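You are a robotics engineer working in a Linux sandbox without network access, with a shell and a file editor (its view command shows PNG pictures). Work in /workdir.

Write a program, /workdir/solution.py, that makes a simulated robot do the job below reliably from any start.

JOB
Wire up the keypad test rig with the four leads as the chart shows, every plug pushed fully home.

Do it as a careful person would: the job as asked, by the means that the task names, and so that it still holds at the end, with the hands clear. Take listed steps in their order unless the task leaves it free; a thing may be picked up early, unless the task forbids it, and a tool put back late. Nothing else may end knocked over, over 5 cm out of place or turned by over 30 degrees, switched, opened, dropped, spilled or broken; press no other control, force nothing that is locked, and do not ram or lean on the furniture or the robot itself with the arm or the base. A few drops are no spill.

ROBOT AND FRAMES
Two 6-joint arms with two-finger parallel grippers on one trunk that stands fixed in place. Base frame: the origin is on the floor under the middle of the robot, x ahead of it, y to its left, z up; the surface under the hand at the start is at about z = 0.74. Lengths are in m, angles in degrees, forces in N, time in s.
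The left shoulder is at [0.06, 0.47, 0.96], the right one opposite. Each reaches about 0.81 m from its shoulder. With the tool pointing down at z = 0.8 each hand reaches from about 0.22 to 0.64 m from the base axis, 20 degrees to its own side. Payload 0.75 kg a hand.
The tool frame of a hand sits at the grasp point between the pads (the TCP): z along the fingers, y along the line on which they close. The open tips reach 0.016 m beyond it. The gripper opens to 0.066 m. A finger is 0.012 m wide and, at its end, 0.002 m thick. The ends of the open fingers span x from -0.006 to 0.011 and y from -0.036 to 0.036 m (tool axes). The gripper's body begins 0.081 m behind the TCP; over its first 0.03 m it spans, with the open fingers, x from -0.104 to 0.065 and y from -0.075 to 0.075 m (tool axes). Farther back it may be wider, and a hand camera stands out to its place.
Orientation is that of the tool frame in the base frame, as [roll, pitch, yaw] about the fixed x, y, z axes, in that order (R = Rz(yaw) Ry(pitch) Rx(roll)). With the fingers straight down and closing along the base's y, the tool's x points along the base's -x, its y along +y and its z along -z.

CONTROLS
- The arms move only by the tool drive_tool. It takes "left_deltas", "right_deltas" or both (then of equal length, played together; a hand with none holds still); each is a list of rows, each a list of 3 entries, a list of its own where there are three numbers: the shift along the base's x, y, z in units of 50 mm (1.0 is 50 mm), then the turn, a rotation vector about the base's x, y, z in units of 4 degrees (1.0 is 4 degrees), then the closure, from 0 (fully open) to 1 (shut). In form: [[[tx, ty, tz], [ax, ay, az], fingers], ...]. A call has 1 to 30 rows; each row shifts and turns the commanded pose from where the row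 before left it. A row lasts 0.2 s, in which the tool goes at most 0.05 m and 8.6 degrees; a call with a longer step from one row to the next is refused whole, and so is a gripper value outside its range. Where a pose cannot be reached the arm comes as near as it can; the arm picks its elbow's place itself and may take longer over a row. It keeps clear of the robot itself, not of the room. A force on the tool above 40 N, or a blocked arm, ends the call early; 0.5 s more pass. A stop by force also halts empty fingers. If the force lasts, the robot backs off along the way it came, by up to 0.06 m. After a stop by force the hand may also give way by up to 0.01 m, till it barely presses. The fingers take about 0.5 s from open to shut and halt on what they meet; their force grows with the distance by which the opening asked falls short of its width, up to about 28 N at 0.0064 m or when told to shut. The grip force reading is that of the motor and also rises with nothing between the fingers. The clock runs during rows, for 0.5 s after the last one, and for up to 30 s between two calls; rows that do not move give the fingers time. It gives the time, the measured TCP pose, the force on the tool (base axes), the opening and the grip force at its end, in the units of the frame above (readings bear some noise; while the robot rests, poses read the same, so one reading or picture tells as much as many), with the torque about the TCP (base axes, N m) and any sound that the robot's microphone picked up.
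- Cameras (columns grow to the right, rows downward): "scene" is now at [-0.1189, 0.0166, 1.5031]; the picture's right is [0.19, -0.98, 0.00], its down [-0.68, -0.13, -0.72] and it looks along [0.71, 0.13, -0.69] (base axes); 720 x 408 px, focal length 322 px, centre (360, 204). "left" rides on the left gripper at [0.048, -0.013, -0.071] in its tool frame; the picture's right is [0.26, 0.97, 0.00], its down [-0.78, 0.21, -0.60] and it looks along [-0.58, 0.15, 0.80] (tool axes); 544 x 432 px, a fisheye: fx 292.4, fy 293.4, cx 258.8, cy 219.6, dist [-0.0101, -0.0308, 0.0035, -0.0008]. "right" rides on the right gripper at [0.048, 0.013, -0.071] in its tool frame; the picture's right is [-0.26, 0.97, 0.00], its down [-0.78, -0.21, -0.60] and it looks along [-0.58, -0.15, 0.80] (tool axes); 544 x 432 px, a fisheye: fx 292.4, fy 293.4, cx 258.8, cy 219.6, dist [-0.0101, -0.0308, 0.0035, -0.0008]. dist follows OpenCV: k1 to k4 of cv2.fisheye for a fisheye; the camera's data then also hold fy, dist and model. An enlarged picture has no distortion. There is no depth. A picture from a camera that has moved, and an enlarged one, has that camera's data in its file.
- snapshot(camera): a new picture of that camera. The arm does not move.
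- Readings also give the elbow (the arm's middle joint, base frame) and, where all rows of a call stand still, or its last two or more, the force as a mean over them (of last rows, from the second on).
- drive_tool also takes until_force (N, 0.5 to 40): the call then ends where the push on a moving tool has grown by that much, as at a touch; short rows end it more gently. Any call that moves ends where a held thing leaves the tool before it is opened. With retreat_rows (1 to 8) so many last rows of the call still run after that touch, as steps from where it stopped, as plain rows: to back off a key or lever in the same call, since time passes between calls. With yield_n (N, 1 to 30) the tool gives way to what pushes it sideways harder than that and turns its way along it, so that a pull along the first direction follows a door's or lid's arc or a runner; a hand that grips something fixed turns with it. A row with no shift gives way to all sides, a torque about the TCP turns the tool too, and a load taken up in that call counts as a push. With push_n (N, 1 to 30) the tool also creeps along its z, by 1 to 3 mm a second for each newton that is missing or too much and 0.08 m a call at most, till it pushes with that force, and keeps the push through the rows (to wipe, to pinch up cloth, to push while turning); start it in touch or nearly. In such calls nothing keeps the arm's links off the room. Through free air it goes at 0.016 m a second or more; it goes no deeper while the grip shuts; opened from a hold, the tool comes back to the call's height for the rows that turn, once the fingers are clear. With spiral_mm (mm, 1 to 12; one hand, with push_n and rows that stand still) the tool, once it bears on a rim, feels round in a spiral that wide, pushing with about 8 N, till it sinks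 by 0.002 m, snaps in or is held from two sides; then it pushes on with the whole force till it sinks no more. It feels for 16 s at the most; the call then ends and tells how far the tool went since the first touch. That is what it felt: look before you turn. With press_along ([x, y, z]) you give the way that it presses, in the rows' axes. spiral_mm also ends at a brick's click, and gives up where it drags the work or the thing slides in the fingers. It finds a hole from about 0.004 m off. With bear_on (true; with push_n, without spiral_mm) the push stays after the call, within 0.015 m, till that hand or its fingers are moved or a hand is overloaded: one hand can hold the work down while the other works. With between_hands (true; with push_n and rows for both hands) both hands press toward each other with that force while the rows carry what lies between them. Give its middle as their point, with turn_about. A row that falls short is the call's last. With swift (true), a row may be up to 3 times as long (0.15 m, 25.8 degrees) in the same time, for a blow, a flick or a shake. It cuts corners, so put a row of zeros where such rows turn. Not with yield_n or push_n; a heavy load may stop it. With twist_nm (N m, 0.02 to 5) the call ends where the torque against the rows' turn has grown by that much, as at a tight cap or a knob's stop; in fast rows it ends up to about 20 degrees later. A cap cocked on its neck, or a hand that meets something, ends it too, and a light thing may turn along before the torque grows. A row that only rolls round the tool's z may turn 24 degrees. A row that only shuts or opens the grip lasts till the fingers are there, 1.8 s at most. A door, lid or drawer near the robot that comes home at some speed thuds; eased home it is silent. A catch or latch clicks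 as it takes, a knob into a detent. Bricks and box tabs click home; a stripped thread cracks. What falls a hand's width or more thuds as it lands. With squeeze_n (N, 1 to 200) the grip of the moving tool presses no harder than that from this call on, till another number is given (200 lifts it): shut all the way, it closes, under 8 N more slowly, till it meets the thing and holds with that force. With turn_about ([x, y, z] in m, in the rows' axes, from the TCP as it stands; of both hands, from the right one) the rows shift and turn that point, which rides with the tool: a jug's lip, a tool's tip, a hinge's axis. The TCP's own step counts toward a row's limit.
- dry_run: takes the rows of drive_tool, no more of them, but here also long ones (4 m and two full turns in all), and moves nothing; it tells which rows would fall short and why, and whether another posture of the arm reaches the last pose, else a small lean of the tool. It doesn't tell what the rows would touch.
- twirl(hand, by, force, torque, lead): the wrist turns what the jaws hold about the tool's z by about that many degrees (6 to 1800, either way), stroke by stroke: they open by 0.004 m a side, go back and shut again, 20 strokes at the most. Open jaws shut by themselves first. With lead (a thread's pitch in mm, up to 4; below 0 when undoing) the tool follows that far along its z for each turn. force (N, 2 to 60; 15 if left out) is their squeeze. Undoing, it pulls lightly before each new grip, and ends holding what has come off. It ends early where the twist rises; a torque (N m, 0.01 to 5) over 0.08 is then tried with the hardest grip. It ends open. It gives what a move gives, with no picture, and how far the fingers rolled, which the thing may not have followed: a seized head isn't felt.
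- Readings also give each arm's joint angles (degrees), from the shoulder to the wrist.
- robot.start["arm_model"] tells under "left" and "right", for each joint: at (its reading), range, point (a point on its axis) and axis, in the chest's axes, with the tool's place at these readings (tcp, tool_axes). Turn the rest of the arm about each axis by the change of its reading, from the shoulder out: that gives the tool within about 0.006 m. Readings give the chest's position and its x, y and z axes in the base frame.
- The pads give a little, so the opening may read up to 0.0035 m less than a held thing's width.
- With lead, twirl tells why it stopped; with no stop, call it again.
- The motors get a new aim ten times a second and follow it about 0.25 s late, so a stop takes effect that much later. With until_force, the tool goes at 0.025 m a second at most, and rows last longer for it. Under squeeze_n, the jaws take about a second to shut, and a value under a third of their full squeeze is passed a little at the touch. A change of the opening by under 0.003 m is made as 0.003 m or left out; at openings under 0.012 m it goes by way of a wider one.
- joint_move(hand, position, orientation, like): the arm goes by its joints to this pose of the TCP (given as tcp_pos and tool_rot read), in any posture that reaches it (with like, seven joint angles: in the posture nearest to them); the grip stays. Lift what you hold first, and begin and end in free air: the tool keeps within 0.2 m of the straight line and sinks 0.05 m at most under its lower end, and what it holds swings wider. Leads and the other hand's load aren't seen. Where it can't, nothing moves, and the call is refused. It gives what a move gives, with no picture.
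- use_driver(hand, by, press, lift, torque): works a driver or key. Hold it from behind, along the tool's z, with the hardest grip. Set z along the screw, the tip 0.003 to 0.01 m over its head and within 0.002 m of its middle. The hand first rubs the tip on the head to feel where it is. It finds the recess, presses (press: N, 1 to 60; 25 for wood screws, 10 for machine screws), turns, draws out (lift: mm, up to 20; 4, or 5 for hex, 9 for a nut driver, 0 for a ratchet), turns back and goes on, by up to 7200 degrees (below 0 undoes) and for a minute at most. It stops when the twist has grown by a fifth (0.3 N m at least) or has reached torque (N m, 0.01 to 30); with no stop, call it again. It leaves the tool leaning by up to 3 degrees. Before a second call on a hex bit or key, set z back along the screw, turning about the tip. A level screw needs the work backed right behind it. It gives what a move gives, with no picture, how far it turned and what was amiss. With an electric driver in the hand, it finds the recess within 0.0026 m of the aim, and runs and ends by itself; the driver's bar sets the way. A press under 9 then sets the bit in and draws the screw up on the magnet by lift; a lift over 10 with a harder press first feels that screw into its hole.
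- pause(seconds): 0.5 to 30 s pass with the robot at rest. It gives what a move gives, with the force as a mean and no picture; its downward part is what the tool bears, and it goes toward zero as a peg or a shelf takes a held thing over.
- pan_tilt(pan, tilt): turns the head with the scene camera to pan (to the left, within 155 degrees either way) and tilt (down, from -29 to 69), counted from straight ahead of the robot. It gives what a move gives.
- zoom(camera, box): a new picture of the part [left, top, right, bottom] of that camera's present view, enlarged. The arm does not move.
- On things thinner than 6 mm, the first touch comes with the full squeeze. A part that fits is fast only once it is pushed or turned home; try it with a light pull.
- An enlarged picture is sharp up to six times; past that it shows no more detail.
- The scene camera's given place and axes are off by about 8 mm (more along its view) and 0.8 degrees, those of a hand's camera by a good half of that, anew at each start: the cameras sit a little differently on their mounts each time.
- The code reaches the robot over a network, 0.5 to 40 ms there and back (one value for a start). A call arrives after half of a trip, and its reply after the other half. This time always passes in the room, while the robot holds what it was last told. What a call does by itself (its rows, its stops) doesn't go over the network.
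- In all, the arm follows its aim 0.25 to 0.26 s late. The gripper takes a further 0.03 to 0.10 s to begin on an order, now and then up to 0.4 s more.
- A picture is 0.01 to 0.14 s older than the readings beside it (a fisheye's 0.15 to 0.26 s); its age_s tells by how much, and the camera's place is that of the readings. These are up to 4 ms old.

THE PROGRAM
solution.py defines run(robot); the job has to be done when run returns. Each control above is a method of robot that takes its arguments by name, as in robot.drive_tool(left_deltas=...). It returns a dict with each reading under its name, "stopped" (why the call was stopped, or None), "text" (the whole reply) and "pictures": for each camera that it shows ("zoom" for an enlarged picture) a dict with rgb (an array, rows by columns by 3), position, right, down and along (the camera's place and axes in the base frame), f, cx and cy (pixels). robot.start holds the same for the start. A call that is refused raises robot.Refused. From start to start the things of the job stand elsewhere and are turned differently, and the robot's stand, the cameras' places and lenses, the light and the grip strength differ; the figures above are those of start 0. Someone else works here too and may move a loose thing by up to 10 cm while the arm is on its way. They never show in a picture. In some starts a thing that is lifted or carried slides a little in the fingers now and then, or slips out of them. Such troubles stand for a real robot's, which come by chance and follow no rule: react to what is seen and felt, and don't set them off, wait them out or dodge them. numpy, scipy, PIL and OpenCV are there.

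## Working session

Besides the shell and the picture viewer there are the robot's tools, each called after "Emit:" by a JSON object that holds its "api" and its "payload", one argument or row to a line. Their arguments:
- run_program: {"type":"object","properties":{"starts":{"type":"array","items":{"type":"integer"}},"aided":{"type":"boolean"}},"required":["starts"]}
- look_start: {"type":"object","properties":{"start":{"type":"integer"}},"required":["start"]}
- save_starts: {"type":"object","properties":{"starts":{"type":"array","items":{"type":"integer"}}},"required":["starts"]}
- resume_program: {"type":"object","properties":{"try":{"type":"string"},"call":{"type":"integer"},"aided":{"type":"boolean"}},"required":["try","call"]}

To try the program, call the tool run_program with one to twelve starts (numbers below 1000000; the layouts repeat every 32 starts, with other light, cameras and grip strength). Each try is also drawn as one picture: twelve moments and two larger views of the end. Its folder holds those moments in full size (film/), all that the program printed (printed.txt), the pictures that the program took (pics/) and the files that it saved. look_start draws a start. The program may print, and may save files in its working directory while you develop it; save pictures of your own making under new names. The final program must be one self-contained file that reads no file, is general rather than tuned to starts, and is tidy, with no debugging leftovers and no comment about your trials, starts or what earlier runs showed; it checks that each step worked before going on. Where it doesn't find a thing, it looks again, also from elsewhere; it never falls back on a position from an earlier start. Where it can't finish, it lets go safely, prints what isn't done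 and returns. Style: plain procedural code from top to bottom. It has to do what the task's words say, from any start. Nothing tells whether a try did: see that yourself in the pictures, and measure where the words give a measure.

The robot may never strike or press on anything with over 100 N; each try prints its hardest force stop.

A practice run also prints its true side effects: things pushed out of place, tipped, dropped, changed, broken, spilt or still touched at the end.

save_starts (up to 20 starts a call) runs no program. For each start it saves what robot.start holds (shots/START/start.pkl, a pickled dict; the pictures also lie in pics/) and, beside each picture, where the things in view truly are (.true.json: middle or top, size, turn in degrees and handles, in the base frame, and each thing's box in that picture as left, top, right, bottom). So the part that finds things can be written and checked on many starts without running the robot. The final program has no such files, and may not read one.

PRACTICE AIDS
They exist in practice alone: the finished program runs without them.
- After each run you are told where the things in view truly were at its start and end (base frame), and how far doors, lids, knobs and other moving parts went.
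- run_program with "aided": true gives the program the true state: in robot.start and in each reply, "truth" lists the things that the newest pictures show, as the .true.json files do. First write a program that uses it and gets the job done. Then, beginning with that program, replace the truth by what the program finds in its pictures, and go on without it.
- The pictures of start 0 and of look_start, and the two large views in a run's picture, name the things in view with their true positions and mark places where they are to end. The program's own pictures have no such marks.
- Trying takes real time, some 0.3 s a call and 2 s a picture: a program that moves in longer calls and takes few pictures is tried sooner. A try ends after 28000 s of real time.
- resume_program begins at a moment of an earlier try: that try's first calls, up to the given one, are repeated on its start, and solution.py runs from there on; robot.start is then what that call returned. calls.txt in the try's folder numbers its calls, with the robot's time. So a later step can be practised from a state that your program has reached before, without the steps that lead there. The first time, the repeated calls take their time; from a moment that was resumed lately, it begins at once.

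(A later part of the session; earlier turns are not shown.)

```bash
cd /workdir; wc -l solution.py; cmp solution.py dev/built_085.txt && echo same; sed -n 420,860p /workdir/solution.py
```

```text
1689 solution.py
same
def bench_map(pictures, rig):
    """The bench from above, put together from pictures of one camera; rig is the rig's pose in that camera."""
    points = apply(rig, map_point(*np.mgrid[:MAP_SIZE[0], :MAP_SIZE[1]][::-1]))
    view, best = np.zeros((*MAP_SIZE, 3), np.uint8), np.full(MAP_SIZE, 1.0)
    for picture in pictures:
        pixels = project(picture, points)
        off_centre = np.abs(2 * pixels / picture["rgb"].shape[1::-1] - 1).max(2)
        nearer = off_centre < best
        view[nearer], best[nearer] = sample(picture["rgb"], pixels)[nearer], off_centre[nearer]
    return view


def lead_scores(view, bench):
    scores = {colour: colour_score(cv2.GaussianBlur(view, (0, 0), 0.7), bench, colour) for colour in HUES}
    strongest = np.max(list(scores.values()), axis=0)
    for score in scores.values():
        score[(score < strongest) | (view.max(2) < 0.3 * max(bench))] = 0
        score[:5] = 0
    return scores


def near_edge(view, bench):
    """The first row of the map in which the bench top has ended."""
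    level = np.median(view.max(2)[:, 100:700], axis=1)
    return 100 + int(np.argmax(np.r_[level[100:], 0] < 0.7 * max(bench)))


def find_brink(score, edge):
    """The pose of a plug whose sleeve would end just where a cable runs over the bench's edge; None if none does."""
    outer, inner = (score[row - 3:row, :-30].mean(0) for row in (edge - 1, edge - 21))
    column = outer.argmax()
    inner[np.abs(np.arange(len(inner)) - column) > 35] = 0
    if min(outer.max(), inner.max()) < 0.3:
        return None
    point = map_point(column, edge - 2)
    way = point - map_point(inner.argmax(), edge - 22)
    return nudged(frame(turn(UP * np.arctan2(way[1], way[0])), point), [0, 0, 0, BODY + SLEEVE, 0, 0])


def plug_kernel(colour, heading):
    """Weights that give about 1 on a plug with this heading, and about a half on a piece of cable."""
    rows, columns = np.mgrid[-30:31, -30:31] * CELL
    along = -rows * np.cos(heading) - columns * np.sin(heading)
    across = np.abs(rows * np.sin(heading) - columns * np.cos(heading))
    half = PLUGS[colour]["half"][0]
    zones = [(0.55, (np.abs(along) < 0.012) & (across < half - 0.0005) & (across > 0.003)),
             (0.2, (np.abs(along) < 0.012) & (across <= 0.003)),
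             (0.25, (along < -0.016) & (along > -0.03) & (across < 0.002)),
             (-0.4, (np.abs(along) < 0.014) & (across > half + 0.004) & (across < half + 0.008)),
             (-0.2, (along < -0.018) & (along > -0.026) & (across > 0.0065) & (across < 0.01)),
             (-0.4, (along > 0.018) & (along < 0.028) & (across < half))]
    return sum(weight * zone / zone.sum() for weight, zone in zones).astype(np.float32)


def find_plugs(scores, colour):
    """Poses in the rig frame of what looks like plugs on the bench, with how well each shows."""
    lead = np.clip((scores[colour] - 0.2) / 0.35, 0, 1)
    crossing = cv2.dilate(np.max([scores[other] for other in PLUGS if other != colour], axis=0), np.ones((3, 3))) > 0.3
    bridged = cv2.morphologyEx(lead, cv2.MORPH_CLOSE, cv2.getStructuringElement(cv2.MORPH_ELLIPSE, (13, 13)))
    lead[crossing] = bridged[crossing]
    headings = np.radians(np.arange(0, 360, 10))
    fits = np.array([cv2.filter2D(lead, -1, plug_kernel(colour, h), borderType=cv2.BORDER_CONSTANT) for h in headings])
    best, plugs = fits.max(0), []
    best[:7] = 0
    for _ in range(5):
        _, quality, _, (column, row) = cv2.minMaxLoc(best)
        if quality < (0.68 if plugs else 0.6):
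            break
        k, r, c = np.nonzero((fits > quality - 0.06) & (best > 0))
        same = (np.hypot(r - row, c - column) < 8) & (np.cos(headings[k] - headings[fits[:, row, column].argmax()]) > 0)
        weight = (fits[k, r, c] - quality + 0.06) * same
        axes = turn(UP * np.angle(weight @ np.exp(1j * headings[k])))
        middle = map_point(weight @ c / weight.sum(), weight @ r / weight.sum())
        tip = middle + axes[:, 0] * (BODY / 2 + PLUGS[colour]["pin"])
        if tip[0] < 0.004 or tip[1] > 0.39:  # otherwise it sits in a socket
            plugs.append((frame(axes, middle + axes[:, 0] * BODY / 2), quality))
        front, rear = np.round(map_cell(middle + np.outer([0.008, -0.026], axes[:, 0]))).astype(int).tolist()
        cv2.line(best, front, rear, 0.0, 20)
    return plugs


OPEN_GAP = 0.066
FINGERS_DOWN = np.diag([-1.0, 1.0, -1.0])
JOINTS = [0, 1, 3, 4, 5, 6]
STIFFNESS = np.array([85, 210, 300, 50, 50, 40])  # N m / rad
SHOULDERS = {"left": np.array([0.06, 0.47, 0.96]), "right": np.array([0.06, -0.47, 0.96])}
ARM_LENGTH = 0.606
WRIST = np.array([0.0, 0.0, -0.2])  # in the tool frame
AHEAD = np.array([1.0, 0.0, 0.0])
# All that is known so far; the entries named in OWN are those of the hand in use.
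OWN = ("hand", "closure", "mount", "bias", "local")
state = {}


def use_hand(hand):
    """Makes this the hand that moves, readings and plans refer to."""
    state["hands"][state["hand"]] = {key: state[key] for key in OWN}
    state.update(state["hands"][hand])


def call(control, **arguments):
    reply = getattr(state["robot"], control)(**arguments)
    if "left_tcp_pos" in reply:
        state["reading"] = reply
    return reply


def read(name):
    return state["reading"][state["hand"] + "_" + name]


def read_pose():
    return frame(Rotation.from_euler("xyz", read("tool_rot"), degrees=True).as_matrix(), read("tcp_pos"))


def as_read(pose, bias):
    """What the arm reads with the tool at a pose of the rig frame; bias holds the turn and the shift between them."""
    return frame(bias[:3, :3] @ pose[:3, :3], pose[:3, 3] + bias[:3, 3])


def tool_pose():
    """The tool in the rig frame."""
    pose, bias = read_pose(), state["bias"]
    return frame(bias[:3, :3].T @ pose[:3, :3], pose[:3, 3] - bias[:3, 3])


def learn_bias(pose):
    """Sets the bias from the pose in the rig frame at which the tool is seen to be."""
    reading = read_pose()
    state["bias"] = frame(reading[:3, :3] @ pose[:3, :3].T, reading[:3, 3] - pose[:3, 3])


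def hand_camera():
    return tool_pose() @ inverse(state["mount"])


def finger_gap():
    return read("finger_gap")


def arm_pose(changes):
    """The tool's pose by the arm's model with the joints turned on by so many rad, and its Jacobian."""
    model, angles = state["robot"].start["arm_model"][state["hand"]], read("joint angles")
    link, axes, points = frame(np.eye(3), state["reading"]["chest position"]), [], []
    for joint, change in zip(JOINTS, changes):
        axis, point = np.array(model["axis"][joint]), np.array(model["point"][joint])
        axes.append(link[:3, :3] @ axis)
        points.append(apply(link, point))
        swing = turn(axis * (np.radians(angles[joint] - model["at"][joint]) + change))
        link = link @ frame(swing, point - swing @ point)
    tool = frame(link[:3, :3], apply(link, model["tcp"]))
    return tool, np.vstack([np.cross(axes, tool[:3, 3] - points).T, np.transpose(axes)])


def wind_up(load):
    """How far the command has to lie beyond the tool for the soft joints to put this force and torque on it."""
    tool, jacobian = arm_pose(np.zeros(6))
    return difference(tool, arm_pose(jacobian.T @ load / STIFFNESS)[0])


def difference(start, goal):
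    return np.r_[goal[:3, 3] - start[:3, 3], turn_vector(goal[:3, :3] @ start[:3, :3].T)]


def shifted(pose, shift):
    return frame(pose[:3, :3], pose[:3, 3] + shift)


def aim(heading, tilt, roll=0.0):
    """Tool axes with the fingers tilted toward a heading and closing across it (degrees)."""
    return Rotation.from_euler("ZXY", [heading, roll, -tilt], degrees=True).as_matrix() @ FINGERS_DOWN


def aim_angles(pose, around=0.0):
    """Heading, tilt and roll of the tool, with the heading within half a turn of a given one."""
    heading, roll, tilt = Rotation.from_matrix(pose[:3, :3] @ FINGERS_DOWN).as_euler("ZXY", degrees=True)
    return np.array([(heading - around + 180) % 360 - 180 + around, -tilt, roll])


def posture(pose):
    """Bearing and distance of the wrist from the shoulder, and how far the tool bends down from the forearm."""
    x, y, z = offset = apply(pose, WRIST) - SHOULDERS[state["hand"]]
    radius, distance = np.hypot(x, y), np.linalg.norm(offset)
    forearm = np.arccos(min(1.0, distance / ARM_LENGTH)) - np.arctan2(z, radius)
    tool = np.arctan2(-pose[2, 2], pose[:2, 2] @ offset[:2] / radius)
    return np.degrees(np.arctan2(y, x)), distance, np.degrees(tool - forearm)


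def path(start, goal, pace):
    """Poses up to the goal, at most pace metres apart; the tilt gives way where the wrist would stretch and flip."""
    first, last = (aim_angles(pose, posture(pose)[0]) for pose in (start, goal))
    count = int(max(np.linalg.norm(goal[:3, 3] - start[:3, 3]) / pace, np.abs(last - first).sum() / 6)) + 1
    poses = []
    for share in np.arange(1, count + 1) / count:
        angles, place = first + share * (last - first), start[:3, 3] + share * (goal[:3, 3] - start[:3, 3])
        while angles[1] > 0 and posture(frame(aim(*angles), place))[2] < 5:
            angles[1] -= 1
        poses.append(frame(aim(*angles), place))
    return poses


def drive(steps, **options):
    """Plays steps (shift in m, turn in rad) with the hand's present closure."""
    rows = []
    for step in np.array(steps, float):
        parts = int(max(np.linalg.norm(step[:3]) / 0.045, np.degrees(np.linalg.norm(step[3:])) / 8)) + 1
        row = [(step[:3] / parts / 0.05).tolist(), (np.degrees(step[3:]) / parts / 4).tolist(), state["closure"]]
        rows += [row] * parts
    for first in range(0, len(rows), 30):
        reply = call("drive_tool", **{state["hand"] + "_deltas": rows[first:first + 30]}, **options)
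        if reply["stopped"]:
            break
    return reply


def rest(rows):
    return [np.zeros(6)] * rows


def travel(*goals, pace=0.025):
    """Moves the hand through poses of the base frame, reckoned from its reading; tells whether nothing stopped it."""
    poses = [read_pose()]
    for goal in goals:
        poses += path(poses[-1], goal, pace)
    return not drive(list(map(difference, poses, poses[1:])) + rest(2))["stopped"]


def move(*goals, pace=0.025):
    """The same for poses of the rig frame."""
    return travel(*(as_read(goal, state["bias"]) for goal in goals), pace=pace)


def want_gap(gap):
    state["closure"] = float(np.clip(1 - gap / OPEN_GAP, 0, 1))


def set_gap(gap):
    want_gap(gap)
    drive(rest(3))


def close_up(camera, point, half):
    """An enlarged picture that shows half metres around a point given in the camera's axes."""
    lens = state["lens"][camera]
    size = np.array(lens["rgb"].shape[1::-1])
    extent = lens["f"] * half / np.linalg.norm(point) * (size / size[1] if camera == "scene" else np.ones(2))
    extent = np.minimum(extent * max(1.0, size[0] / 12 / extent[0]), size / 2)
    middle = np.clip(project(lens, point), extent, size - extent)
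    box = np.r_[middle - extent, middle + extent].round(1).tolist()
    return call("zoom", camera=camera, box=box)["pictures"]["zoom"]


PARKED = {"left": frame(aim(0, 0), [0.24, 0.50, 1.0]), "right": frame(aim(0, 0), [0.26, -0.38, 1.0])}
OVER_BENCH = {"left": 0.35, "right": -0.1}  # y at which a hand has the bench below it
REACH = 0.578
TRAVEL_Z = 0.115


def grasp_pose(tilt, swing=0.0, roll=0.0):
    """The tool in the frame of a plug on the bench, with the fingers' lower corners down at the bench."""
    rotation = aim(swing, tilt, roll)
    return frame(rotation, [-0.014, 0, 0] + aim(swing, 0, roll) @ [0.006, 0, 0.006] - rotation @ [0.007, 0, 0.016])


def calibrate():
    """Finds how the hand's camera sits to its fingertips, and the colour of the bench in that camera."""
    nominal = state["mount"]
    for x, aside, z in ((0.27, 0.05, 0.90), (0.30, 0.0, 0.90), (0.27, -0.05, 0.92)):
        want_gap(0.04)
        travel(frame(aim(0, 0), [x, OVER_BENCH[state["hand"]] + aside, z]))
        picture = close_up(state["hand"], apply(nominal, [0, 0, 0.008]), 0.045)
        rgb = picture["rgb"].astype(np.float32)
        bench = np.median(rgb[100:220, 140:400].reshape(-1, 3), axis=0)
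        dark = np.clip(3 - 4 * rgb.mean(2) / bench.mean(), 0, 1).astype(np.float32)
        shape = finger_shape(finger_gap())
        guess, _ = spot_shape(picture, dark, shape, nominal)
        mount, share = fit_shape(picture, dark, shape, guess, np.array([0.005] * 3 + [0.01] * 3),
                                 (0.005, 0.003, 0.0015, 0.0008, 0.0005))
        if share > 0.6:
            state["mount"], state["bench"][state["hand"]] = mount, bench
            return True
    return False


def boxes_picture(rig):
    return close_up("scene", apply(rig, [-0.02, 0.08, 0]), 0.18)


def survey_rig():
    """Finds the boxes, learns their fronts and reads the chart, all with the head's camera."""
    sketch, patches = sketch_faces()
    for pan, tilt in ((12, 46), (0, 42), (25, 44), (-20, 44), (45, 44)):
        call("pan_tilt", pan=pan, tilt=tilt)
        wide = state["lens"]["scene"] = call("snapshot", camera="scene")["pictures"]["scene"]
        place, likely = spot_rig(wide, sketch)
        if likely < 0.5:
            continue
        guess = inverse(camera_pose(wide)) @ frame(np.eye(3), place)
        pictures = [close_up("scene", apply(guess, [0, box[0], 0.02]), 0.095) for box in BOXES]
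        seen, points = fit_faces(pictures, guess, np.full(6, 0.03), detail(sketch, 1.6), patches,
                                 reaches=(40, 12, 5, 4), least=0.5, blur=1.6)
        if len(points) < 0.8 * len(patches):
            continue
        wiring = chart_wiring(close_up("scene", apply(seen, [0.28, 0.04, 0.23]), 0.2), seen)
        if wiring is None:
            continue
        face = face_view(pictures[0], seen)
        for picture, (middle, width, *_) in list(zip(pictures, BOXES))[1:]:
            column = int(texel(middle + width / 2 + 0.01, 0)[0])
            face[:, column:] = face_view(picture, seen)[:, column:]
        known = detail(face)
        printed = np.zeros(FACE_SIZE, np.uint8)
        for u, v, w, h in patches[:-len(SOCKETS)]:
            printed[v - h + 4:v + h - 3, u - w + 4:u + w - 3] = 1
        corners = cv2.goodFeaturesToTrack(known, 400, 0.02, 9, mask=printed, blockSize=9).reshape(-1, 2)
        marks = np.vstack([np.hstack([corners.astype(int), np.full((len(corners), 2), 10)]), patches[-len(SOCKETS):]])
        sockets = {name: face_point(patch[:2] + peak(likeness(known, detail(sketch), patch, 3))[1])
                   for name, patch in zip(SOCKETS, patches[-len(SOCKETS):])}
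        floor = np.stack(np.meshgrid(np.arange(-0.25, -0.03, 0.01), np.arange(-0.2, 0.35, 0.01), [-SOCKET_HEIGHT]), -1)
        bench = sample(wide["rgb"], project(wide, apply(seen, floor[:, :, 0])))
        state["bench"]["scene"] = np.median(bench, axis=(0, 1))
        state.update(rig_place=place, rig_in_head=seen, face=face, marks=marks, sockets=sockets, wiring=wiring,
                     empty=boxes_picture(seen)["rgb"])
        return True
    return False


def seat_pose(name, back, roll):
    """Pose in the rig's frame of a plug whose body lies this far before a socket."""
    return frame(turn([np.radians(roll), 0, 0]), state["sockets"][name] - [back, 0, 0])


def local_bias(point):
    """The bias of the arm's readings as it was found nearest to a point of the rig frame."""
    name = min(state["local"], key=lambda name: abs(SOCKETS[name] - point[1]), default=None)
    return state["local"][name] if name else frame(np.eye(3), state["rig_place"])


def posture_at(tool):
    """The arm's posture for a pose of the rig frame."""
    return posture(as_read(tool, local_bias(tool[:3, 3])))


def least_roll(name, grasp):
    """How far to roll a round plug for the arm to reach its socket with neither elbow nor wrist stretched."""
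    step = -5 if state["hand"] == "left" else 5
    for roll in range(0, 10 * step, step):
        distance = posture_at(seat_pose(name, 0, roll) @ grasp)[1]
        next_bend = posture_at(seat_pose(name, 0.05, roll + step) @ grasp)[2]
        if name not in SOCKET_RADIUS or distance < REACH - 0.033 or (next_bend < 11 and distance < REACH):
            break
    return roll


def best_tilt(name):
    """The tilt of the fingers for a socket: less where the wrist would come near to being stretched."""
    return 26 if posture_at(seat_pose(name, 0.04, 0) @ grasp_pose(26))[2] > 10 else 20


def register(name, distance):
    """Looks at a socket with the empty hand, from afar and from near, to learn the bias of the readings just there."""
    grasp = grasp_pose(best_tilt(name))
    for back, up, reaches in ((distance, 0.025, (110, 16, 5)), (0.035, 0.0, (24, 8, 4))):
        move(shifted(seat_pose(name, back, least_roll(name, grasp)) @ grasp, UP * up))
        guess = inverse(hand_camera())
        picture = close_up(state["hand"], apply(guess, state["sockets"][name] + [0, 0, 0.015]), 0.09)
        pose, points = fit_faces([picture], guess, np.array([0.05] * 3 + [0.02] * 3), detail(state["face"]),
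                                 state["marks"], reaches, 0.7)
        if len(points) < 14:
            return
        learn_bias(inverse(pose) @ state["mount"])
        state["local"][name], state["hand_for"][name] = state["bias"], state["hand"]


def park():
    """Takes the hand up and then out of the view of the head's camera."""
    pose = read_pose()
    if np.linalg.norm(difference(pose, PARKED[state["hand"]])[:3]) > 0.03:
        travel(shifted(pose, UP * max(0.0, TRAVEL_Z - tool_pose()[2, 3])), PARKED[state["hand"]], pace=0.04)


def take_on(hand, names, farthest):
    """Gets a hand ready for those of these sockets that have none yet and need its wrist no farther out than this."""
    use_hand(hand)
    if all(name in state["hand_for"] for name in names) or not (hand in state["bench"] or calibrate()):
        return
    want_gap(OPEN_GAP)
    for distance, name in itertools.product((0.08, 0.1, 0.12), names):
        if name not in state["hand_for"] and posture_at(seat_pose(name, 0, 0) @ grasp_pose(26))[1] < farthest:
            state["bias"] = local_bias(state["sockets"][name])
            register(name, distance)
    if state["local"]:
        move(shifted(tool_pose(), [-0.06, 0, 0.12]))
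    park()


def begin(robot):
    """Parks both hands, makes out the rig and shares its sockets out to the hands; tells whether that worked."""
    state.clear()
    state.update(robot=robot, reading=robot.start, lens=dict(robot.start["pictures"]), bench={}, hands={}, hand_for={},
                 snapped={}, seated={}, tried=[])
    for hand in SHOULDERS:
        state.update(hand=hand, closure=0.0, bias=np.eye(4), local={})
        state["mount"] = inverse(camera_pose(state["lens"][hand])) @ read_pose()
        state["hands"][hand] = {key: state[key] for key in OWN}
    for hand in ("right", "left"):
        use_hand(hand)
        park()
    if not survey_rig():
        return False
    # The leftmost socket has little print around it, so it isn't the one to begin with.
    names = [name for name in SOCKETS if any(name in ends for ends in state["wiring"].values())]
    names[:2] = names[1::-1]
    for hand, farthest in (("left", 0.662), ("right", 0.62), ("left", 0.7)):
        take_on(hand, names, farthest)
    state["hand_for"] = {name: state["hand_for"].get(name, "left") for name in names}
    return bool(state["local"])


BENCH_MIDDLE = -0.14  # x in the rig frame
CABLE_GAP = 0.022
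CARRY_HEIGHT = 0.075
PLATFORM_EDGE, PLATFORM_TOP = 0.18, 0.84
# Rail, camera, motor with wrist, and sensor housing: lower and upper corners in the tool frame.
HAND_BLOCKS = [([-0.02, -0.076, -0.104], [0.032, 0.076, -0.078]), ([0.043, -0.03, -0.095], [0.067, 0.03, -0.071]),
               ([-0.04, -0.04, -0.22], [0.04, 0.04, -0.104]), ([-0.11, -0.022, -0.145], [-0.06, 0.022, -0.105])]


def block_edges(low, high):
    axes = [np.linspace(a, b, int((b - a) / 0.008) + 2) for a, b in zip(low, high)]
    points = np.stack(np.meshgrid(*axes), -1).reshape(-1, 3)
    return points[(np.isclose(points, low) | np.isclose(points, high)).sum(1) >= 2]


@functools.lru_cache(maxsize=None)
def hand_points(gap):
    fingers = [finger_slice(gap, side, back) for side in (-1, 1) for back in np.arange(0, 0.07, 0.0085)]
    knuckles = ([-0.005, -gap / 2 - 0.036, -0.07], [0.03, gap / 2 + 0.036, -0.03])
    return np.vstack(fingers + [block_edges(*block) for block in HAND_BLOCKS + [knuckles]])
```

```bash
sed -n 860,1290p /workdir/solution.py
```

```text
def obstacles():
    """Lower and upper corners, in the rig frame, of the boxes, the keypad, the wall, the robot and seated plugs."""
    blocks = [([0, middle - width / 2, -1], [BOX_DEPTH, middle + width / 2, lid]) for middle, width, lid, *_ in BOXES]
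    blocks += [([0.015, -0.115, -1], [BOX_DEPTH, 0.115, 0.085]), ([-1, 0.54, -1], [1, 1, 1])]
    rig = local_bias([0, 0.1, 0])
    blocks += [([-1, -1, -1], [PLATFORM_EDGE + 0.01 - rig[0, 3], 1, PLATFORM_TOP + 0.01 - rig[2, 3]])]
    blocks += [([-0.05, SOCKETS[name] - 0.008, -0.012], [0, SOCKETS[name] + 0.008, 0.007]) for name in state["seated"]]
    return np.array(blocks)


def wrist_turn(tool):
    """How far the hand is turned from the arm's bearing at this pose of the rig frame."""
    pose = as_read(tool, local_bias(tool[:3, 3]))
    bearing = posture(pose)[0]
    return aim_angles(pose, bearing)[0] - bearing


def usable(tool, gap, blocks):
    """Whether the arm reaches this pose of the rig frame, with the hand clear of everything."""
    _, distance, bend = posture_at(tool)
    if not (0.17 < distance < REACH - 0.004 and 8 < bend < 117 and abs(wrist_turn(tool)) < 162):
        return False
    points = apply(tool, hand_points(gap))
    return np.maximum(blocks[:, :1] - points, points - blocks[:, 1:]).max(2).min() > 0.008


def grasp_gap(colour):
    return 2 * PLUGS[colour]["half"][0] + 0.011


def cable_grasp(heading, roll):
    """The tool in the frame of a piece of cable, with the fingers' lower corners at the cable's middle."""
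    rotation = aim(heading, 22, roll)
    return frame(rotation, -rotation @ [0.005, 0, 0.016])


def covered(mask, pose, xs, ys):
    """The share of a patch in a pose's plane that a mask of the bench map covers."""
    points = np.stack(np.meshgrid(xs, ys, [0.0]), -1)[:, :, 0]
    return sample(mask, map_cell(apply(pose, points))).mean()


def footprint(plug, rear, front, half):
    """A mask of the bench map for a strip along a plug."""
    corners = map_cell(apply(plug, [[rear, -half, 0], [front, -half, 0], [front, half, 0], [rear, half, 0]]))
    return cv2.fillConvexPoly(np.zeros(MAP_SIZE, np.float32), np.round(corners).astype(np.int32), 1)


def plan_grasp(colour, plug, tilt, clutter, blocks):
    """The best way to take a plug so that it can be pushed home: its cost and the tool in the plug's frame."""
    gap = grasp_gap(colour)
    rolls = (0, 8, -8, 16, -16) + (() if PLUGS[colour]["flat"] else (22, -22))
    between = np.arange(-gap / 2 - 0.002, gap / 2 + 0.0025, 0.001)
    hemmed = covered(clutter, plug, np.arange(-0.025, -0.006, 0.001), between)
    crossed = covered(clutter, plug, np.arange(-0.04, 0.014, 0.001), np.arange(-0.01, 0.0105, 0.001))
    for swing, roll in sorted(itertools.product((0, 8, -8, 15, -15), rolls), key=lambda pair: np.hypot(*pair)):
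        grasp = grasp_pose(tilt, swing, roll)
        if usable(plug @ grasp, gap + 0.006, blocks):
            return np.hypot(swing, roll) / 8 + min(150 * hemmed, 9) + min(50 * crossed, 2), grasp
    return None


def suited_grasp(colour, plug, grasp):
    """The tool's pose for a planned grasp, leant to suit a flat plug that doesn't lie flat; None if it can't be."""
    tilt, planned = aim_angles(grasp)[1:]
    roll = np.degrees(np.arctan2(plug[2, 1], plug[2, 2]))
    level, faces = nudged(plug, [-np.radians(roll), 0, 0, 0, 0, 0]), (roll + 90) % 180 - 90
    if not PLUGS[colour]["flat"] or abs(faces - planned) < 20:
        return level @ grasp
    ways = []
    for swing, lean, lower in itertools.product((0, 8, -8, 15, -15), range(-42, 43, 6), (0, 4)):
        askew = abs(lean - faces)
        cost = askew if askew < 23 else 100 + abs(askew - 90)  # failing the narrow sides, the broad ones
        if cost < 123:
            cost += 0.8 * abs(lean) + abs(swing) + 3 * lower
            ways.append((cost, level @ grasp_pose(tilt - lower, swing, lean)))
    ways.sort(key=lambda way: way[0])
    blocks = obstacles()
    return next((tool for _, tool in ways if usable(tool, grasp_gap(colour), blocks)), None)


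def trace_cable(score, plug):
    """Poses along the cable, 0.01 m apart from the plug's sleeve on, each with its x toward the plug."""
    score = cv2.GaussianBlur(score, (0, 0), 1.2)
    point, heading = apply(plug, [-BODY - SLEEVE, 0, 0]), np.arctan2(plug[1, 0], plug[0, 0])
    bends, poses, hidden = np.radians(np.arange(-48, 49, 4)), [], 0
    while len(poses) < 30 and hidden < 3:
        backs = -np.stack([np.cos(heading + bends), np.sin(heading + bends), 0 * bends], -1)
        seen = sample(score, map_cell(point + backs[:, None] * np.array([0.008, 0.01, 0.013])[:, None])).mean(1)
        best = np.argmax(seen - 0.15 * np.abs(bends) + 0.15 * (bends == 0) * (seen.max() < 0.2))
        hidden = hidden + 1 if seen[best] < 0.2 else 0
        point, heading = point + 0.01 * backs[best], heading + bends[best]
        poses.append(frame(turn(UP * heading), point))
    return poses[:len(poses) - hidden]


def clearance(mask):
    """For each cell of the bench map, the distance to what a mask covers; below zero within that."""
    outside, inside = (cv2.distanceTransform(np.uint8(part), cv2.DIST_L2, 3) for part in (mask == 0, mask != 0))
    return (outside - inside) * np.float32(CELL)


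def side_of(colour, other):
    """1 if the other lead's sockets all lie to the left of this one's, -1 if to the right, 0 if they lie among them."""
    own, far = ([SOCKETS[name] for name in state["wiring"][lead]] for lead in (colour, other))
    return (min(far) > max(own)) - (max(far) < min(own))


def fenced_off(colour, scores):
    """A mask of where a plug, if lifted, would link its lead with a seated one that is too far off to give it slack."""
    fenced = np.zeros(MAP_SIZE, bool)
    ys = MAP_CORNER[1] - CELL * np.arange(MAP_SIZE[1])
    for other, ends in state["wiring"].items():
        side = side_of(colour, other)
        if side and len(seated_ends(other)) == 2:
            near = np.abs(ys - np.mean([SOCKETS[name] for name in ends])) < 0.22
            loop = cv2.morphologyEx(np.uint8((scores[other] > 0.3) & near), cv2.MORPH_OPEN, np.ones((3, 3)))
            before = np.logical_or.accumulate(loop[::-1], axis=0)[::-1]
            fenced |= np.logical_or.accumulate(before[:, ::-side], axis=1)[:, ::-side]
    return np.float32(fenced)


def unit(vectors):
    return vectors / np.maximum(np.linalg.norm(vectors, axis=-1, keepdims=True), 1e-9)


def plan_drag(plug, name, held_at, length, room, then=None):
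    """Places to take the held part of a lead, best first: how ill its plug would lie for a socket, and the pose."""
    goals = np.stack(np.meshgrid(np.arange(-0.22, -0.09, 0.02), np.arange(-0.3, 0.41, 0.02)), -1).reshape(-1, 2)
    goals = np.vstack([goals, held_at[:2]])
    rear, front = (np.tile(apply(plug, [x, 0, 0])[:2], (len(goals), 1)) for x in (-BODY - SLEEVE, 0))
    for start, end in [(held_at[:2], goals)] + ([] if then is None else [(goals, then[:2])]):
        for share in np.linspace(0, 1, 30):
            hand = start + share * (end - start)
            rear = hand + unit(rear - hand) * np.minimum(np.linalg.norm(rear - hand, axis=1, keepdims=True), length)
            front = rear + unit(front - rear) * (BODY + SLEEVE)
    axis = unit(front - rear)
    middle = front - axis * BODY / 2
    rig = local_bias([0, 0.1, 0])
    wrist = middle - 0.09 * axis + rig[:2, 3] - SHOULDERS[state["hand_for"][name]][:2]
    cramped = (np.maximum(middle[:, 0] + 0.11, 0) + np.maximum(max(-0.24, 0.3 - rig[0, 3]) - middle[:, 0], 0)
               + np.maximum(np.abs(middle[:, 1] - 0.05) - 0.37, 0)
               + np.maximum(np.linalg.norm(wrist, axis=1) - REACH + 0.05, 0)
               + 0.2 * np.maximum(-(unit(wrist) * axis).sum(1) - 0.8, 0))
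    free = sample(room, map_cell(middle)[None])[0]
    costs = 100 * (cramped + 0.7 * np.maximum(0.035 - free, 0)) + 5 * np.linalg.norm(goals - held_at[:2], axis=1)
    headings = np.arctan2(*(rear - goals).T[::-1])
    return [(costs[i], frame(turn(UP * headings[i]), [*goals[i], held_at[2]])) for i in np.argsort(costs)]


def plan_draw(colour, name, plug, grasp, far_plug, room, blocks):
    """Where to take a plug on the way to its socket so that the other plug comes to lie well: cost, tool pose."""
    rear = apply(plug, [-BODY - SLEEVE, 0, 0])
    far_end, = set(state["wiring"][colour]) - {name}
    then = state["sockets"][name] - 0.09 * AHEAD
    for cost, goal in plan_drag(far_plug, far_end, rear, PLUGS[colour]["cable"] - 0.02, room, then):
        tool = shifted(plug @ grasp, goal[:3, 3] - rear + CARRY_HEIGHT * UP)
        if usable(tool, 0.016, blocks):
            return cost, tool
    return 10, None


def note(colour, kind, pose):
    state["tried"].append((colour, kind, pose[:3, 3]))


def tried(colour, kind, pose=None):
    """How often this was noted for a lead since one of its plugs last went home: at a place, or anywhere."""
    return sum(pose is None or np.linalg.norm(pose[:3, 3] - place) < 0.025
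               for lead, noted, place in state["tried"] if (lead, noted) == (colour, kind))


def plan_pinch(cable, clutter, blocks):
    """The best way to pinch a piece of cable: cost, the tool in the cable's frame, and the opening of the fingers."""
    ways = itertools.product((0, 180), (0, 20, -20, 40, -40), (0, 12, -12, 22, -22))
    for end, swing, roll in sorted(ways, key=lambda way: np.hypot(way[1], 2.5 * way[2])):
        gap = CABLE_GAP + 0.00025 * abs(swing)
        grasp = cable_grasp(end + swing, roll)
        between = nudged(cable, [0, 0, np.radians(swing), 0, 0, 0])
        hemmed = covered(clutter, between, np.arange(-0.008, 0.0085, 0.001), np.linspace(-1, 1, 35) * (gap / 2 + 0.003))
        if hemmed < 0.005 and usable(cable @ grasp, gap, blocks):
            return np.hypot(swing, 2.5 * roll) / 20, grasp, gap
    return None


def seated_ends(colour):
    return [state["sockets"][name] for name in state["wiring"][colour] if name in state["seated"]]


def plan_tug(colour, name, plug, score, clutter, room, blocks):
    """The best way to pull a plug free by its cable: cost, the cable's pose, how to pinch it, and the tool's goal."""
    anchors, plans = seated_ends(colour), []
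    for count, cable in list(enumerate(trace_cable(score, plug), 1))[1::2]:
        length = 0.01 * count
        spare = PLUGS[colour]["cable"] - length
        pinch = plan_pinch(cable, clutter, blocks) if spare > 0.12 else None
        if pinch is None:
            continue
        effort, grasp, gap = pinch
        level = cable_grasp(180 * round(aim_angles(grasp)[0] / 180), 0)
        for cost, goal in plan_drag(plug, name, cable[:3, 3], length, room)[:80]:
            slack = all(np.linalg.norm(goal[:3, 3] - anchor) < spare - 0.04 for anchor in anchors)
            if not (slack and 0.035 < np.linalg.norm(difference(cable, goal)[:3]) < (0.14 if anchors else 0.25)):
                continue
            tools = [tool for tool in (goal @ level, goal @ grasp, frame(cable[:3, :3], goal[:3, 3]) @ grasp)
                     if usable(tool, gap, blocks) and abs(wrist_turn(tool) - wrist_turn(cable @ grasp)) < 120]
            if tools:
                cost += effort + 4 * length + 8 * tried(colour, "tug", cable)
                plans.append((cost, cable, grasp, gap, tools[0]))
                break
    return min(plans, key=lambda plan: plan[0], default=None)


def hold_at(place, wrist, gap, blocks):
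    """The tool with its fingertips at a place, leant away from the shoulder as far as need be; None if out of reach."""
    bearing = posture_at(frame(FINGERS_DOWN, place))[0]
    rotations = [aim(bearing, lean) @ turn(-UP * np.radians(wrist)) for lean in (0, 15, 30, 45)]
    tools = [frame(rotation, place - rotation @ [0.005, 0, 0.016]) for rotation in rotations]
    return next((tool for tool in tools if usable(tool, gap, blocks)), None)


def plan_haul(colour, brink, score, clutter, room, blocks):
    """The best way to lift what hangs over the bench's edge and lay it out sideways: as a tug, with a high pose."""
    pieces, plans = trace_cable(score, brink), []
    hanging = np.clip(PLUGS[colour]["cable"] - 0.01 * len(pieces), 0, 0.16) + BODY + SLEEVE
    for count, cable in list(enumerate(pieces, 1))[3:15]:
        pinch = plan_pinch(cable, clutter, blocks)
        if pinch is None:
            continue
        effort, grasp, gap = pinch
        y, side = cable[1, 3], 1 if cable[1, 3] < 0.1 else -1
        places = np.array([[BENCH_MIDDLE - 0.04, y + 0.3 * side, cable[2, 3]],
                           [BENCH_MIDDLE, y + 0.08 * side, cable[2, 3] + 0.01 * count + hanging]])
        for anchor in seated_ends(colour):
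            rear = anchor - (BODY + SLEEVE) * AHEAD
            reach = np.minimum(np.linalg.norm(places - rear, axis=1), np.linalg.norm(cable[:3, 3] - rear))
            places = rear + unit(places - rear) * reach[:, None]
        tools = [hold_at(place, wrist_turn(cable @ grasp), gap, blocks) for place in places]
        if all(tool is not None for tool in tools):
            crowded = max(0.04 - sample(room, map_cell(cable[:3, 3])[None, None])[0, 0], 0)
            cost = effort + 0.15 * count + 100 * crowded + 4 * tried(colour, "tug", cable)
            plans.append((cost, cable, grasp, gap, *tools))
    return min(plans, key=lambda plan: plan[0], default=None)


def plan_lean(colour, pose, blocks):
    """A clear place to lean far over with a plug and then take it leaning the other way: side, tool pose."""
    ways = []
    xs, ys = np.arange(-0.2, -0.11, 0.02), np.arange(-0.04, 0.33, 0.03)
    for x, y, swing, side in itertools.product(xs, ys, (0, 25, -25), (-1, 1)):
        place = np.array([x, y, 0.007 - SOCKET_HEIGHT])
        if any(np.linalg.norm(place - anchor) > PLUGS[colour]["cable"] - 0.05 for anchor in seated_ends(colour)):
            continue
        heading = posture_at(frame(FINGERS_DOWN, place))[0] + swing
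        tool = frame(aim(heading, 0, 52 * side), place)
        tool = shifted(tool, UP * (0.006 - SOCKET_HEIGHT - apply(tool, hand_points(0.013))[:, 2].min()))
        if usable(tool, 0.03, blocks) and usable(frame(aim(heading, 22, -30 * side), place), 0.03, blocks):
            room = min(sample(state["room"], map_cell(place)[None, None])[0, 0], 0.035)
            turning = abs(wrist_turn(tool) - wrist_turn(pose))
            cost = 10 * np.linalg.norm(place - pose[:3, 3]) - 200 * room + turning / 60 + 2 * tried(colour, side)
            ways.append((cost, side, tool))
    return min(ways, key=lambda way: way[0])[1:] if ways else None


def finger_cover(gap):
    """Convex parts, in the tool's frame, that take in the fingers and all beside them."""
    return [np.vstack([part, part + [0.002, 0.05 * np.sign(part[0, 1]), 0]])
            for parts in finger_shape(gap) for part in parts]


def see_plug(colour, guess, half, sigma, rolls=(0,)):
    """Looks at a plug with the hand's camera; gives its pose in the rig frame, how well it fits, and the picture."""
    camera = hand_camera()
    guess = inverse(camera) @ guess
    picture = close_up(state["hand"], apply(guess, [-0.012, 0, 0]), half)
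    score = colour_score(picture["rgb"], state["bench"][state["hand"]], colour)
    shown, hiding = plug_shape(colour)
    pose, share = guess, -1.0
    for roll in rolls:
        rolled = nudged(guess, [np.radians(roll), 0, 0, 0, 0, 0])
        for start in (rolled, spot_shape(picture, score, (shown, hiding), rolled)[0]):
            fingers = [apply(inverse(start) @ state["mount"], part) for part in finger_cover(finger_gap() - 0.001)]
            fit = fit_shape(picture, score, (shown, hiding + fingers), start, np.array(sigma))
            if fit[1] > share + (0.12 if roll and share > 0.5 else 0.03):
                pose, share = fit
        if share > 0.8 or not PLUGS[colour]["flat"]:
            break
    return camera @ pose, share, picture


def holds(colour):
    width = 2 * PLUGS[colour]["half"][0]
    return width - 0.0028 < finger_gap() < width + 0.0015


def holds_on_edge(colour):
    return not holds(colour) and abs(finger_gap() - 2 * PLUGS[colour]["half"][1]) < 0.003


def see_held(colour, held):
    """The pose in the tool's frame of the plug between the fingers (None if it isn't seen), and the picture."""
    twist = 0.03 if PLUGS[colour]["flat"] else 0.001
    for _ in range(3):
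        if not holds(colour):
            break
        seen, share, picture = see_plug(colour, tool_pose() @ held, 0.04, [twist, 0.12, 0.03, 0.005, 0.002, 0.005])
        before, held = held, inverse(tool_pose()) @ seen
        if share > 0.8 or (share > 0.5 and np.linalg.norm(difference(before, held)[:3]) < 0.002):
            return held, picture
    return None, None


def slopes(rgb):
    """Directions of the edges in a picture, much the same however strong the edges are."""
    grey = cv2.GaussianBlur(np.log(cv2.cvtColor(rgb, cv2.COLOR_RGB2GRAY).astype(np.float32) + 25), (0, 0), 0.8)
    slope = np.stack(np.gradient(grey), -1)
    return slope / np.sqrt((slope ** 2).sum(2, keepdims=True) + 0.12 ** 2)


def match_socket(picture, name, colour, held, reach):
    """Matches what shows of a socket and its label between the fingers; gives the likeness and how far off it is."""
    half = PLUGS[colour]["half"]
    pin = block_edges([0, -half[0], -half[1]], [PLUGS[colour]["pin"], half[0], half[1]])
    pin = pin * [1, 0.8, 0.65] if PLUGS[colour]["flat"] else pin * [1, 0.5, 0.5]
    plug = [apply(held, part) for part in plug_shape(colour)[0] + [pin]]
    hidden = silhouette(picture, finger_cover(finger_gap() - 0.001) + plug, state["mount"])
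    u, v = np.round(texel(*state["sockets"][name][1:])).astype(int)
    rows, columns = np.mgrid[v - 70:v + 22, u - 50:u + 50]
    pixels = project(picture, apply(inverse(hand_camera()), face_point(np.stack([columns, rows], -1))))
    shown = cv2.erode(sample(1 - hidden, pixels), np.ones((5, 5))).astype(np.float32)
    seen = slopes(sample(cv2.GaussianBlur(picture["rgb"], (0, 0), 1.8), pixels)) * shown[..., None]
    known = slopes(state["face"][v - 70 - reach:v + 22 + reach, u - 50 - reach:u + 50 + reach])
    energy = cv2.matchTemplate((known ** 2).sum(2), shown, cv2.TM_CCORR) + 20
    likely, shift = peak(cv2.matchTemplate(known, seen, cv2.TM_CCORR) / np.sqrt(energy * ((seen ** 2).sum() + 20)))
    return likely, np.r_[0, shift * TEXEL]


def stands_out(picture, name, colour):
    """How far a plug's body stands off its socket, by what has changed in the head's picture; None if it is gone."""
    change = np.abs(picture["rgb"].astype(np.float32) - state["empty"]).max(2)
    score = np.clip(change / np.float32(0.5 * state["bench"]["scene"].max()), 0, 1)
    rig, shape = state["rig_in_head"], plug_shape(colour)
    sigma = np.array([0.01, 0.02, 0.02, 0.01, 0.0003, 0.0002])
    fits = [fit_shape(picture, score, shape, rig @ seat_pose(name, back, 0), sigma, (0.005, 0.003, 0.002))
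            for back in (0.002, 0.008)]
    pose = max(fits, key=lambda fit: fit[1])[0]
    filled = score[silhouette(picture, shape[0][:1], pose) > 0] > 0.3
    return -(inverse(rig) @ pose)[0, 3] if filled.sum() > 0.6 * filled.size else None


STRIDE = 0.0025
DETENT = 0.005  # the last stretch, which takes the firm push
FIRM = 21  # N, the hardest push on a plug
LOOSE = 0.002  # a plug that stands out farther no longer holds


def tip_offset(colour, name, held):
    """Where the held plug's tip lies from the mouth of a socket."""
    return apply(tool_pose() @ held, [PLUGS[colour]["pin"], 0, 0]) - state["sockets"][name]


def line_of_sight(name):
    return unit(state["sockets"][name] + 0.01 * UP - hand_camera()[:3, 3])


def see_mouth(colour, name, held):
    """Looks at the held plug and its socket and corrects the bias; gives the plug in the tool's frame, or None."""
    held, picture = see_held(colour, held)
    if held is not None:
        likely, shift = match_socket(picture, name, colour, held, 12)
        ray = line_of_sight(name)
        if likely > 0.17:
            state["bias"] = shifted(state["bias"], shift - ray * (ray @ shift))
    return held


def well_held(held):
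    """Whether the plug sits in the fingers so that it can be pushed home."""
    if held is None:
        return False
    grasp = inverse(held)
    return 12 < aim_angles(grasp)[1] < 40 and -0.021 < apply(grasp, [0.002, 0, 0.016])[0] < -0.008


def line_up(colour, name, held, roll):
    """Steers the held plug till its tip is just before the socket; gives the plug in the tool's frame, or None."""
    for distance in (0.046, 0.038, 0.031, 0.025, 0.02, 0.016, 0.0125, 0.009):
        if distance > 0.022:
            move(seat_pose(name, PLUGS[colour]["pin"] + distance, roll) @ inverse(held), pace=0.006)
        else:
            drive([np.r_[-(tip_offset(colour, name, held) + distance * AHEAD) * [1, 0.7, 0.7], 0, 0, 0]] + rest(2))
        if distance in (0.038, 0.02, 0.009):
            held = see_mouth(colour, name, held)
            if not well_held(held):
                return None
    return held


def spring(held, force):
    """The wind-up of the joints that puts this force on the held plug without canting it."""
    return wind_up(np.r_[force, np.cross(read_pose()[:3, :3] @ held[:3, 3], force)])


def rocking(colour, held, push, sway):
    """Offsets of the command that lead the plug's rear once round its tip while it is pushed."""
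    arm = -read_pose()[:3, :3] @ apply(held, [PLUGS[colour]["pin"], 0, 0])
    offsets = []
    for side in sway * np.vstack([ring(0, 1, 8)[:, [0, 2, 1]], np.zeros(3)]):
        lean = np.cross(side, AHEAD) * np.radians(2)
        offsets.append(np.r_[np.cross(lean, arm), lean] + spring(held, push * AHEAD + 2 * side))
    return np.array(offsets)


def push_home(colour, name, held, target, least_depth, most, sway):
    """Feeds the plug in, rocks it under a growing push and takes the push off again; tells whether it snapped."""
    tip, progress, push, snapped = tip_offset(colour, name, held), STRIDE, 0.0, False
    for _ in range(40):
        before = spring(held, push * AHEAD) - np.r_[progress * AHEAD, 0, 0, 0]
        error = target - tip[1:]
        centring = np.r_[0, 0.6 * (error - np.clip(error, -0.0008, 0.0008) * (push > 1 or tip[0] > 0.002)), 0, 0, 0]
        if push < 3:
            push += (STRIDE - progress) / spring(held, AHEAD)[0]
        else:
            push += 2.0 if sway else 1.0
        offsets = rocking(colour, held, push, sway) if sway and push > 5 else [spring(held, push * AHEAD)]
        reply = drive(np.diff([before, *(offsets + centring[None])], axis=0))
        progress, tip = (tip_offset(colour, name, held) - tip)[0], tip_offset(colour, name, held)
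        snapped = "heard: snap" in reply["text"]
        if reply["stopped"]:
            return snapped
```

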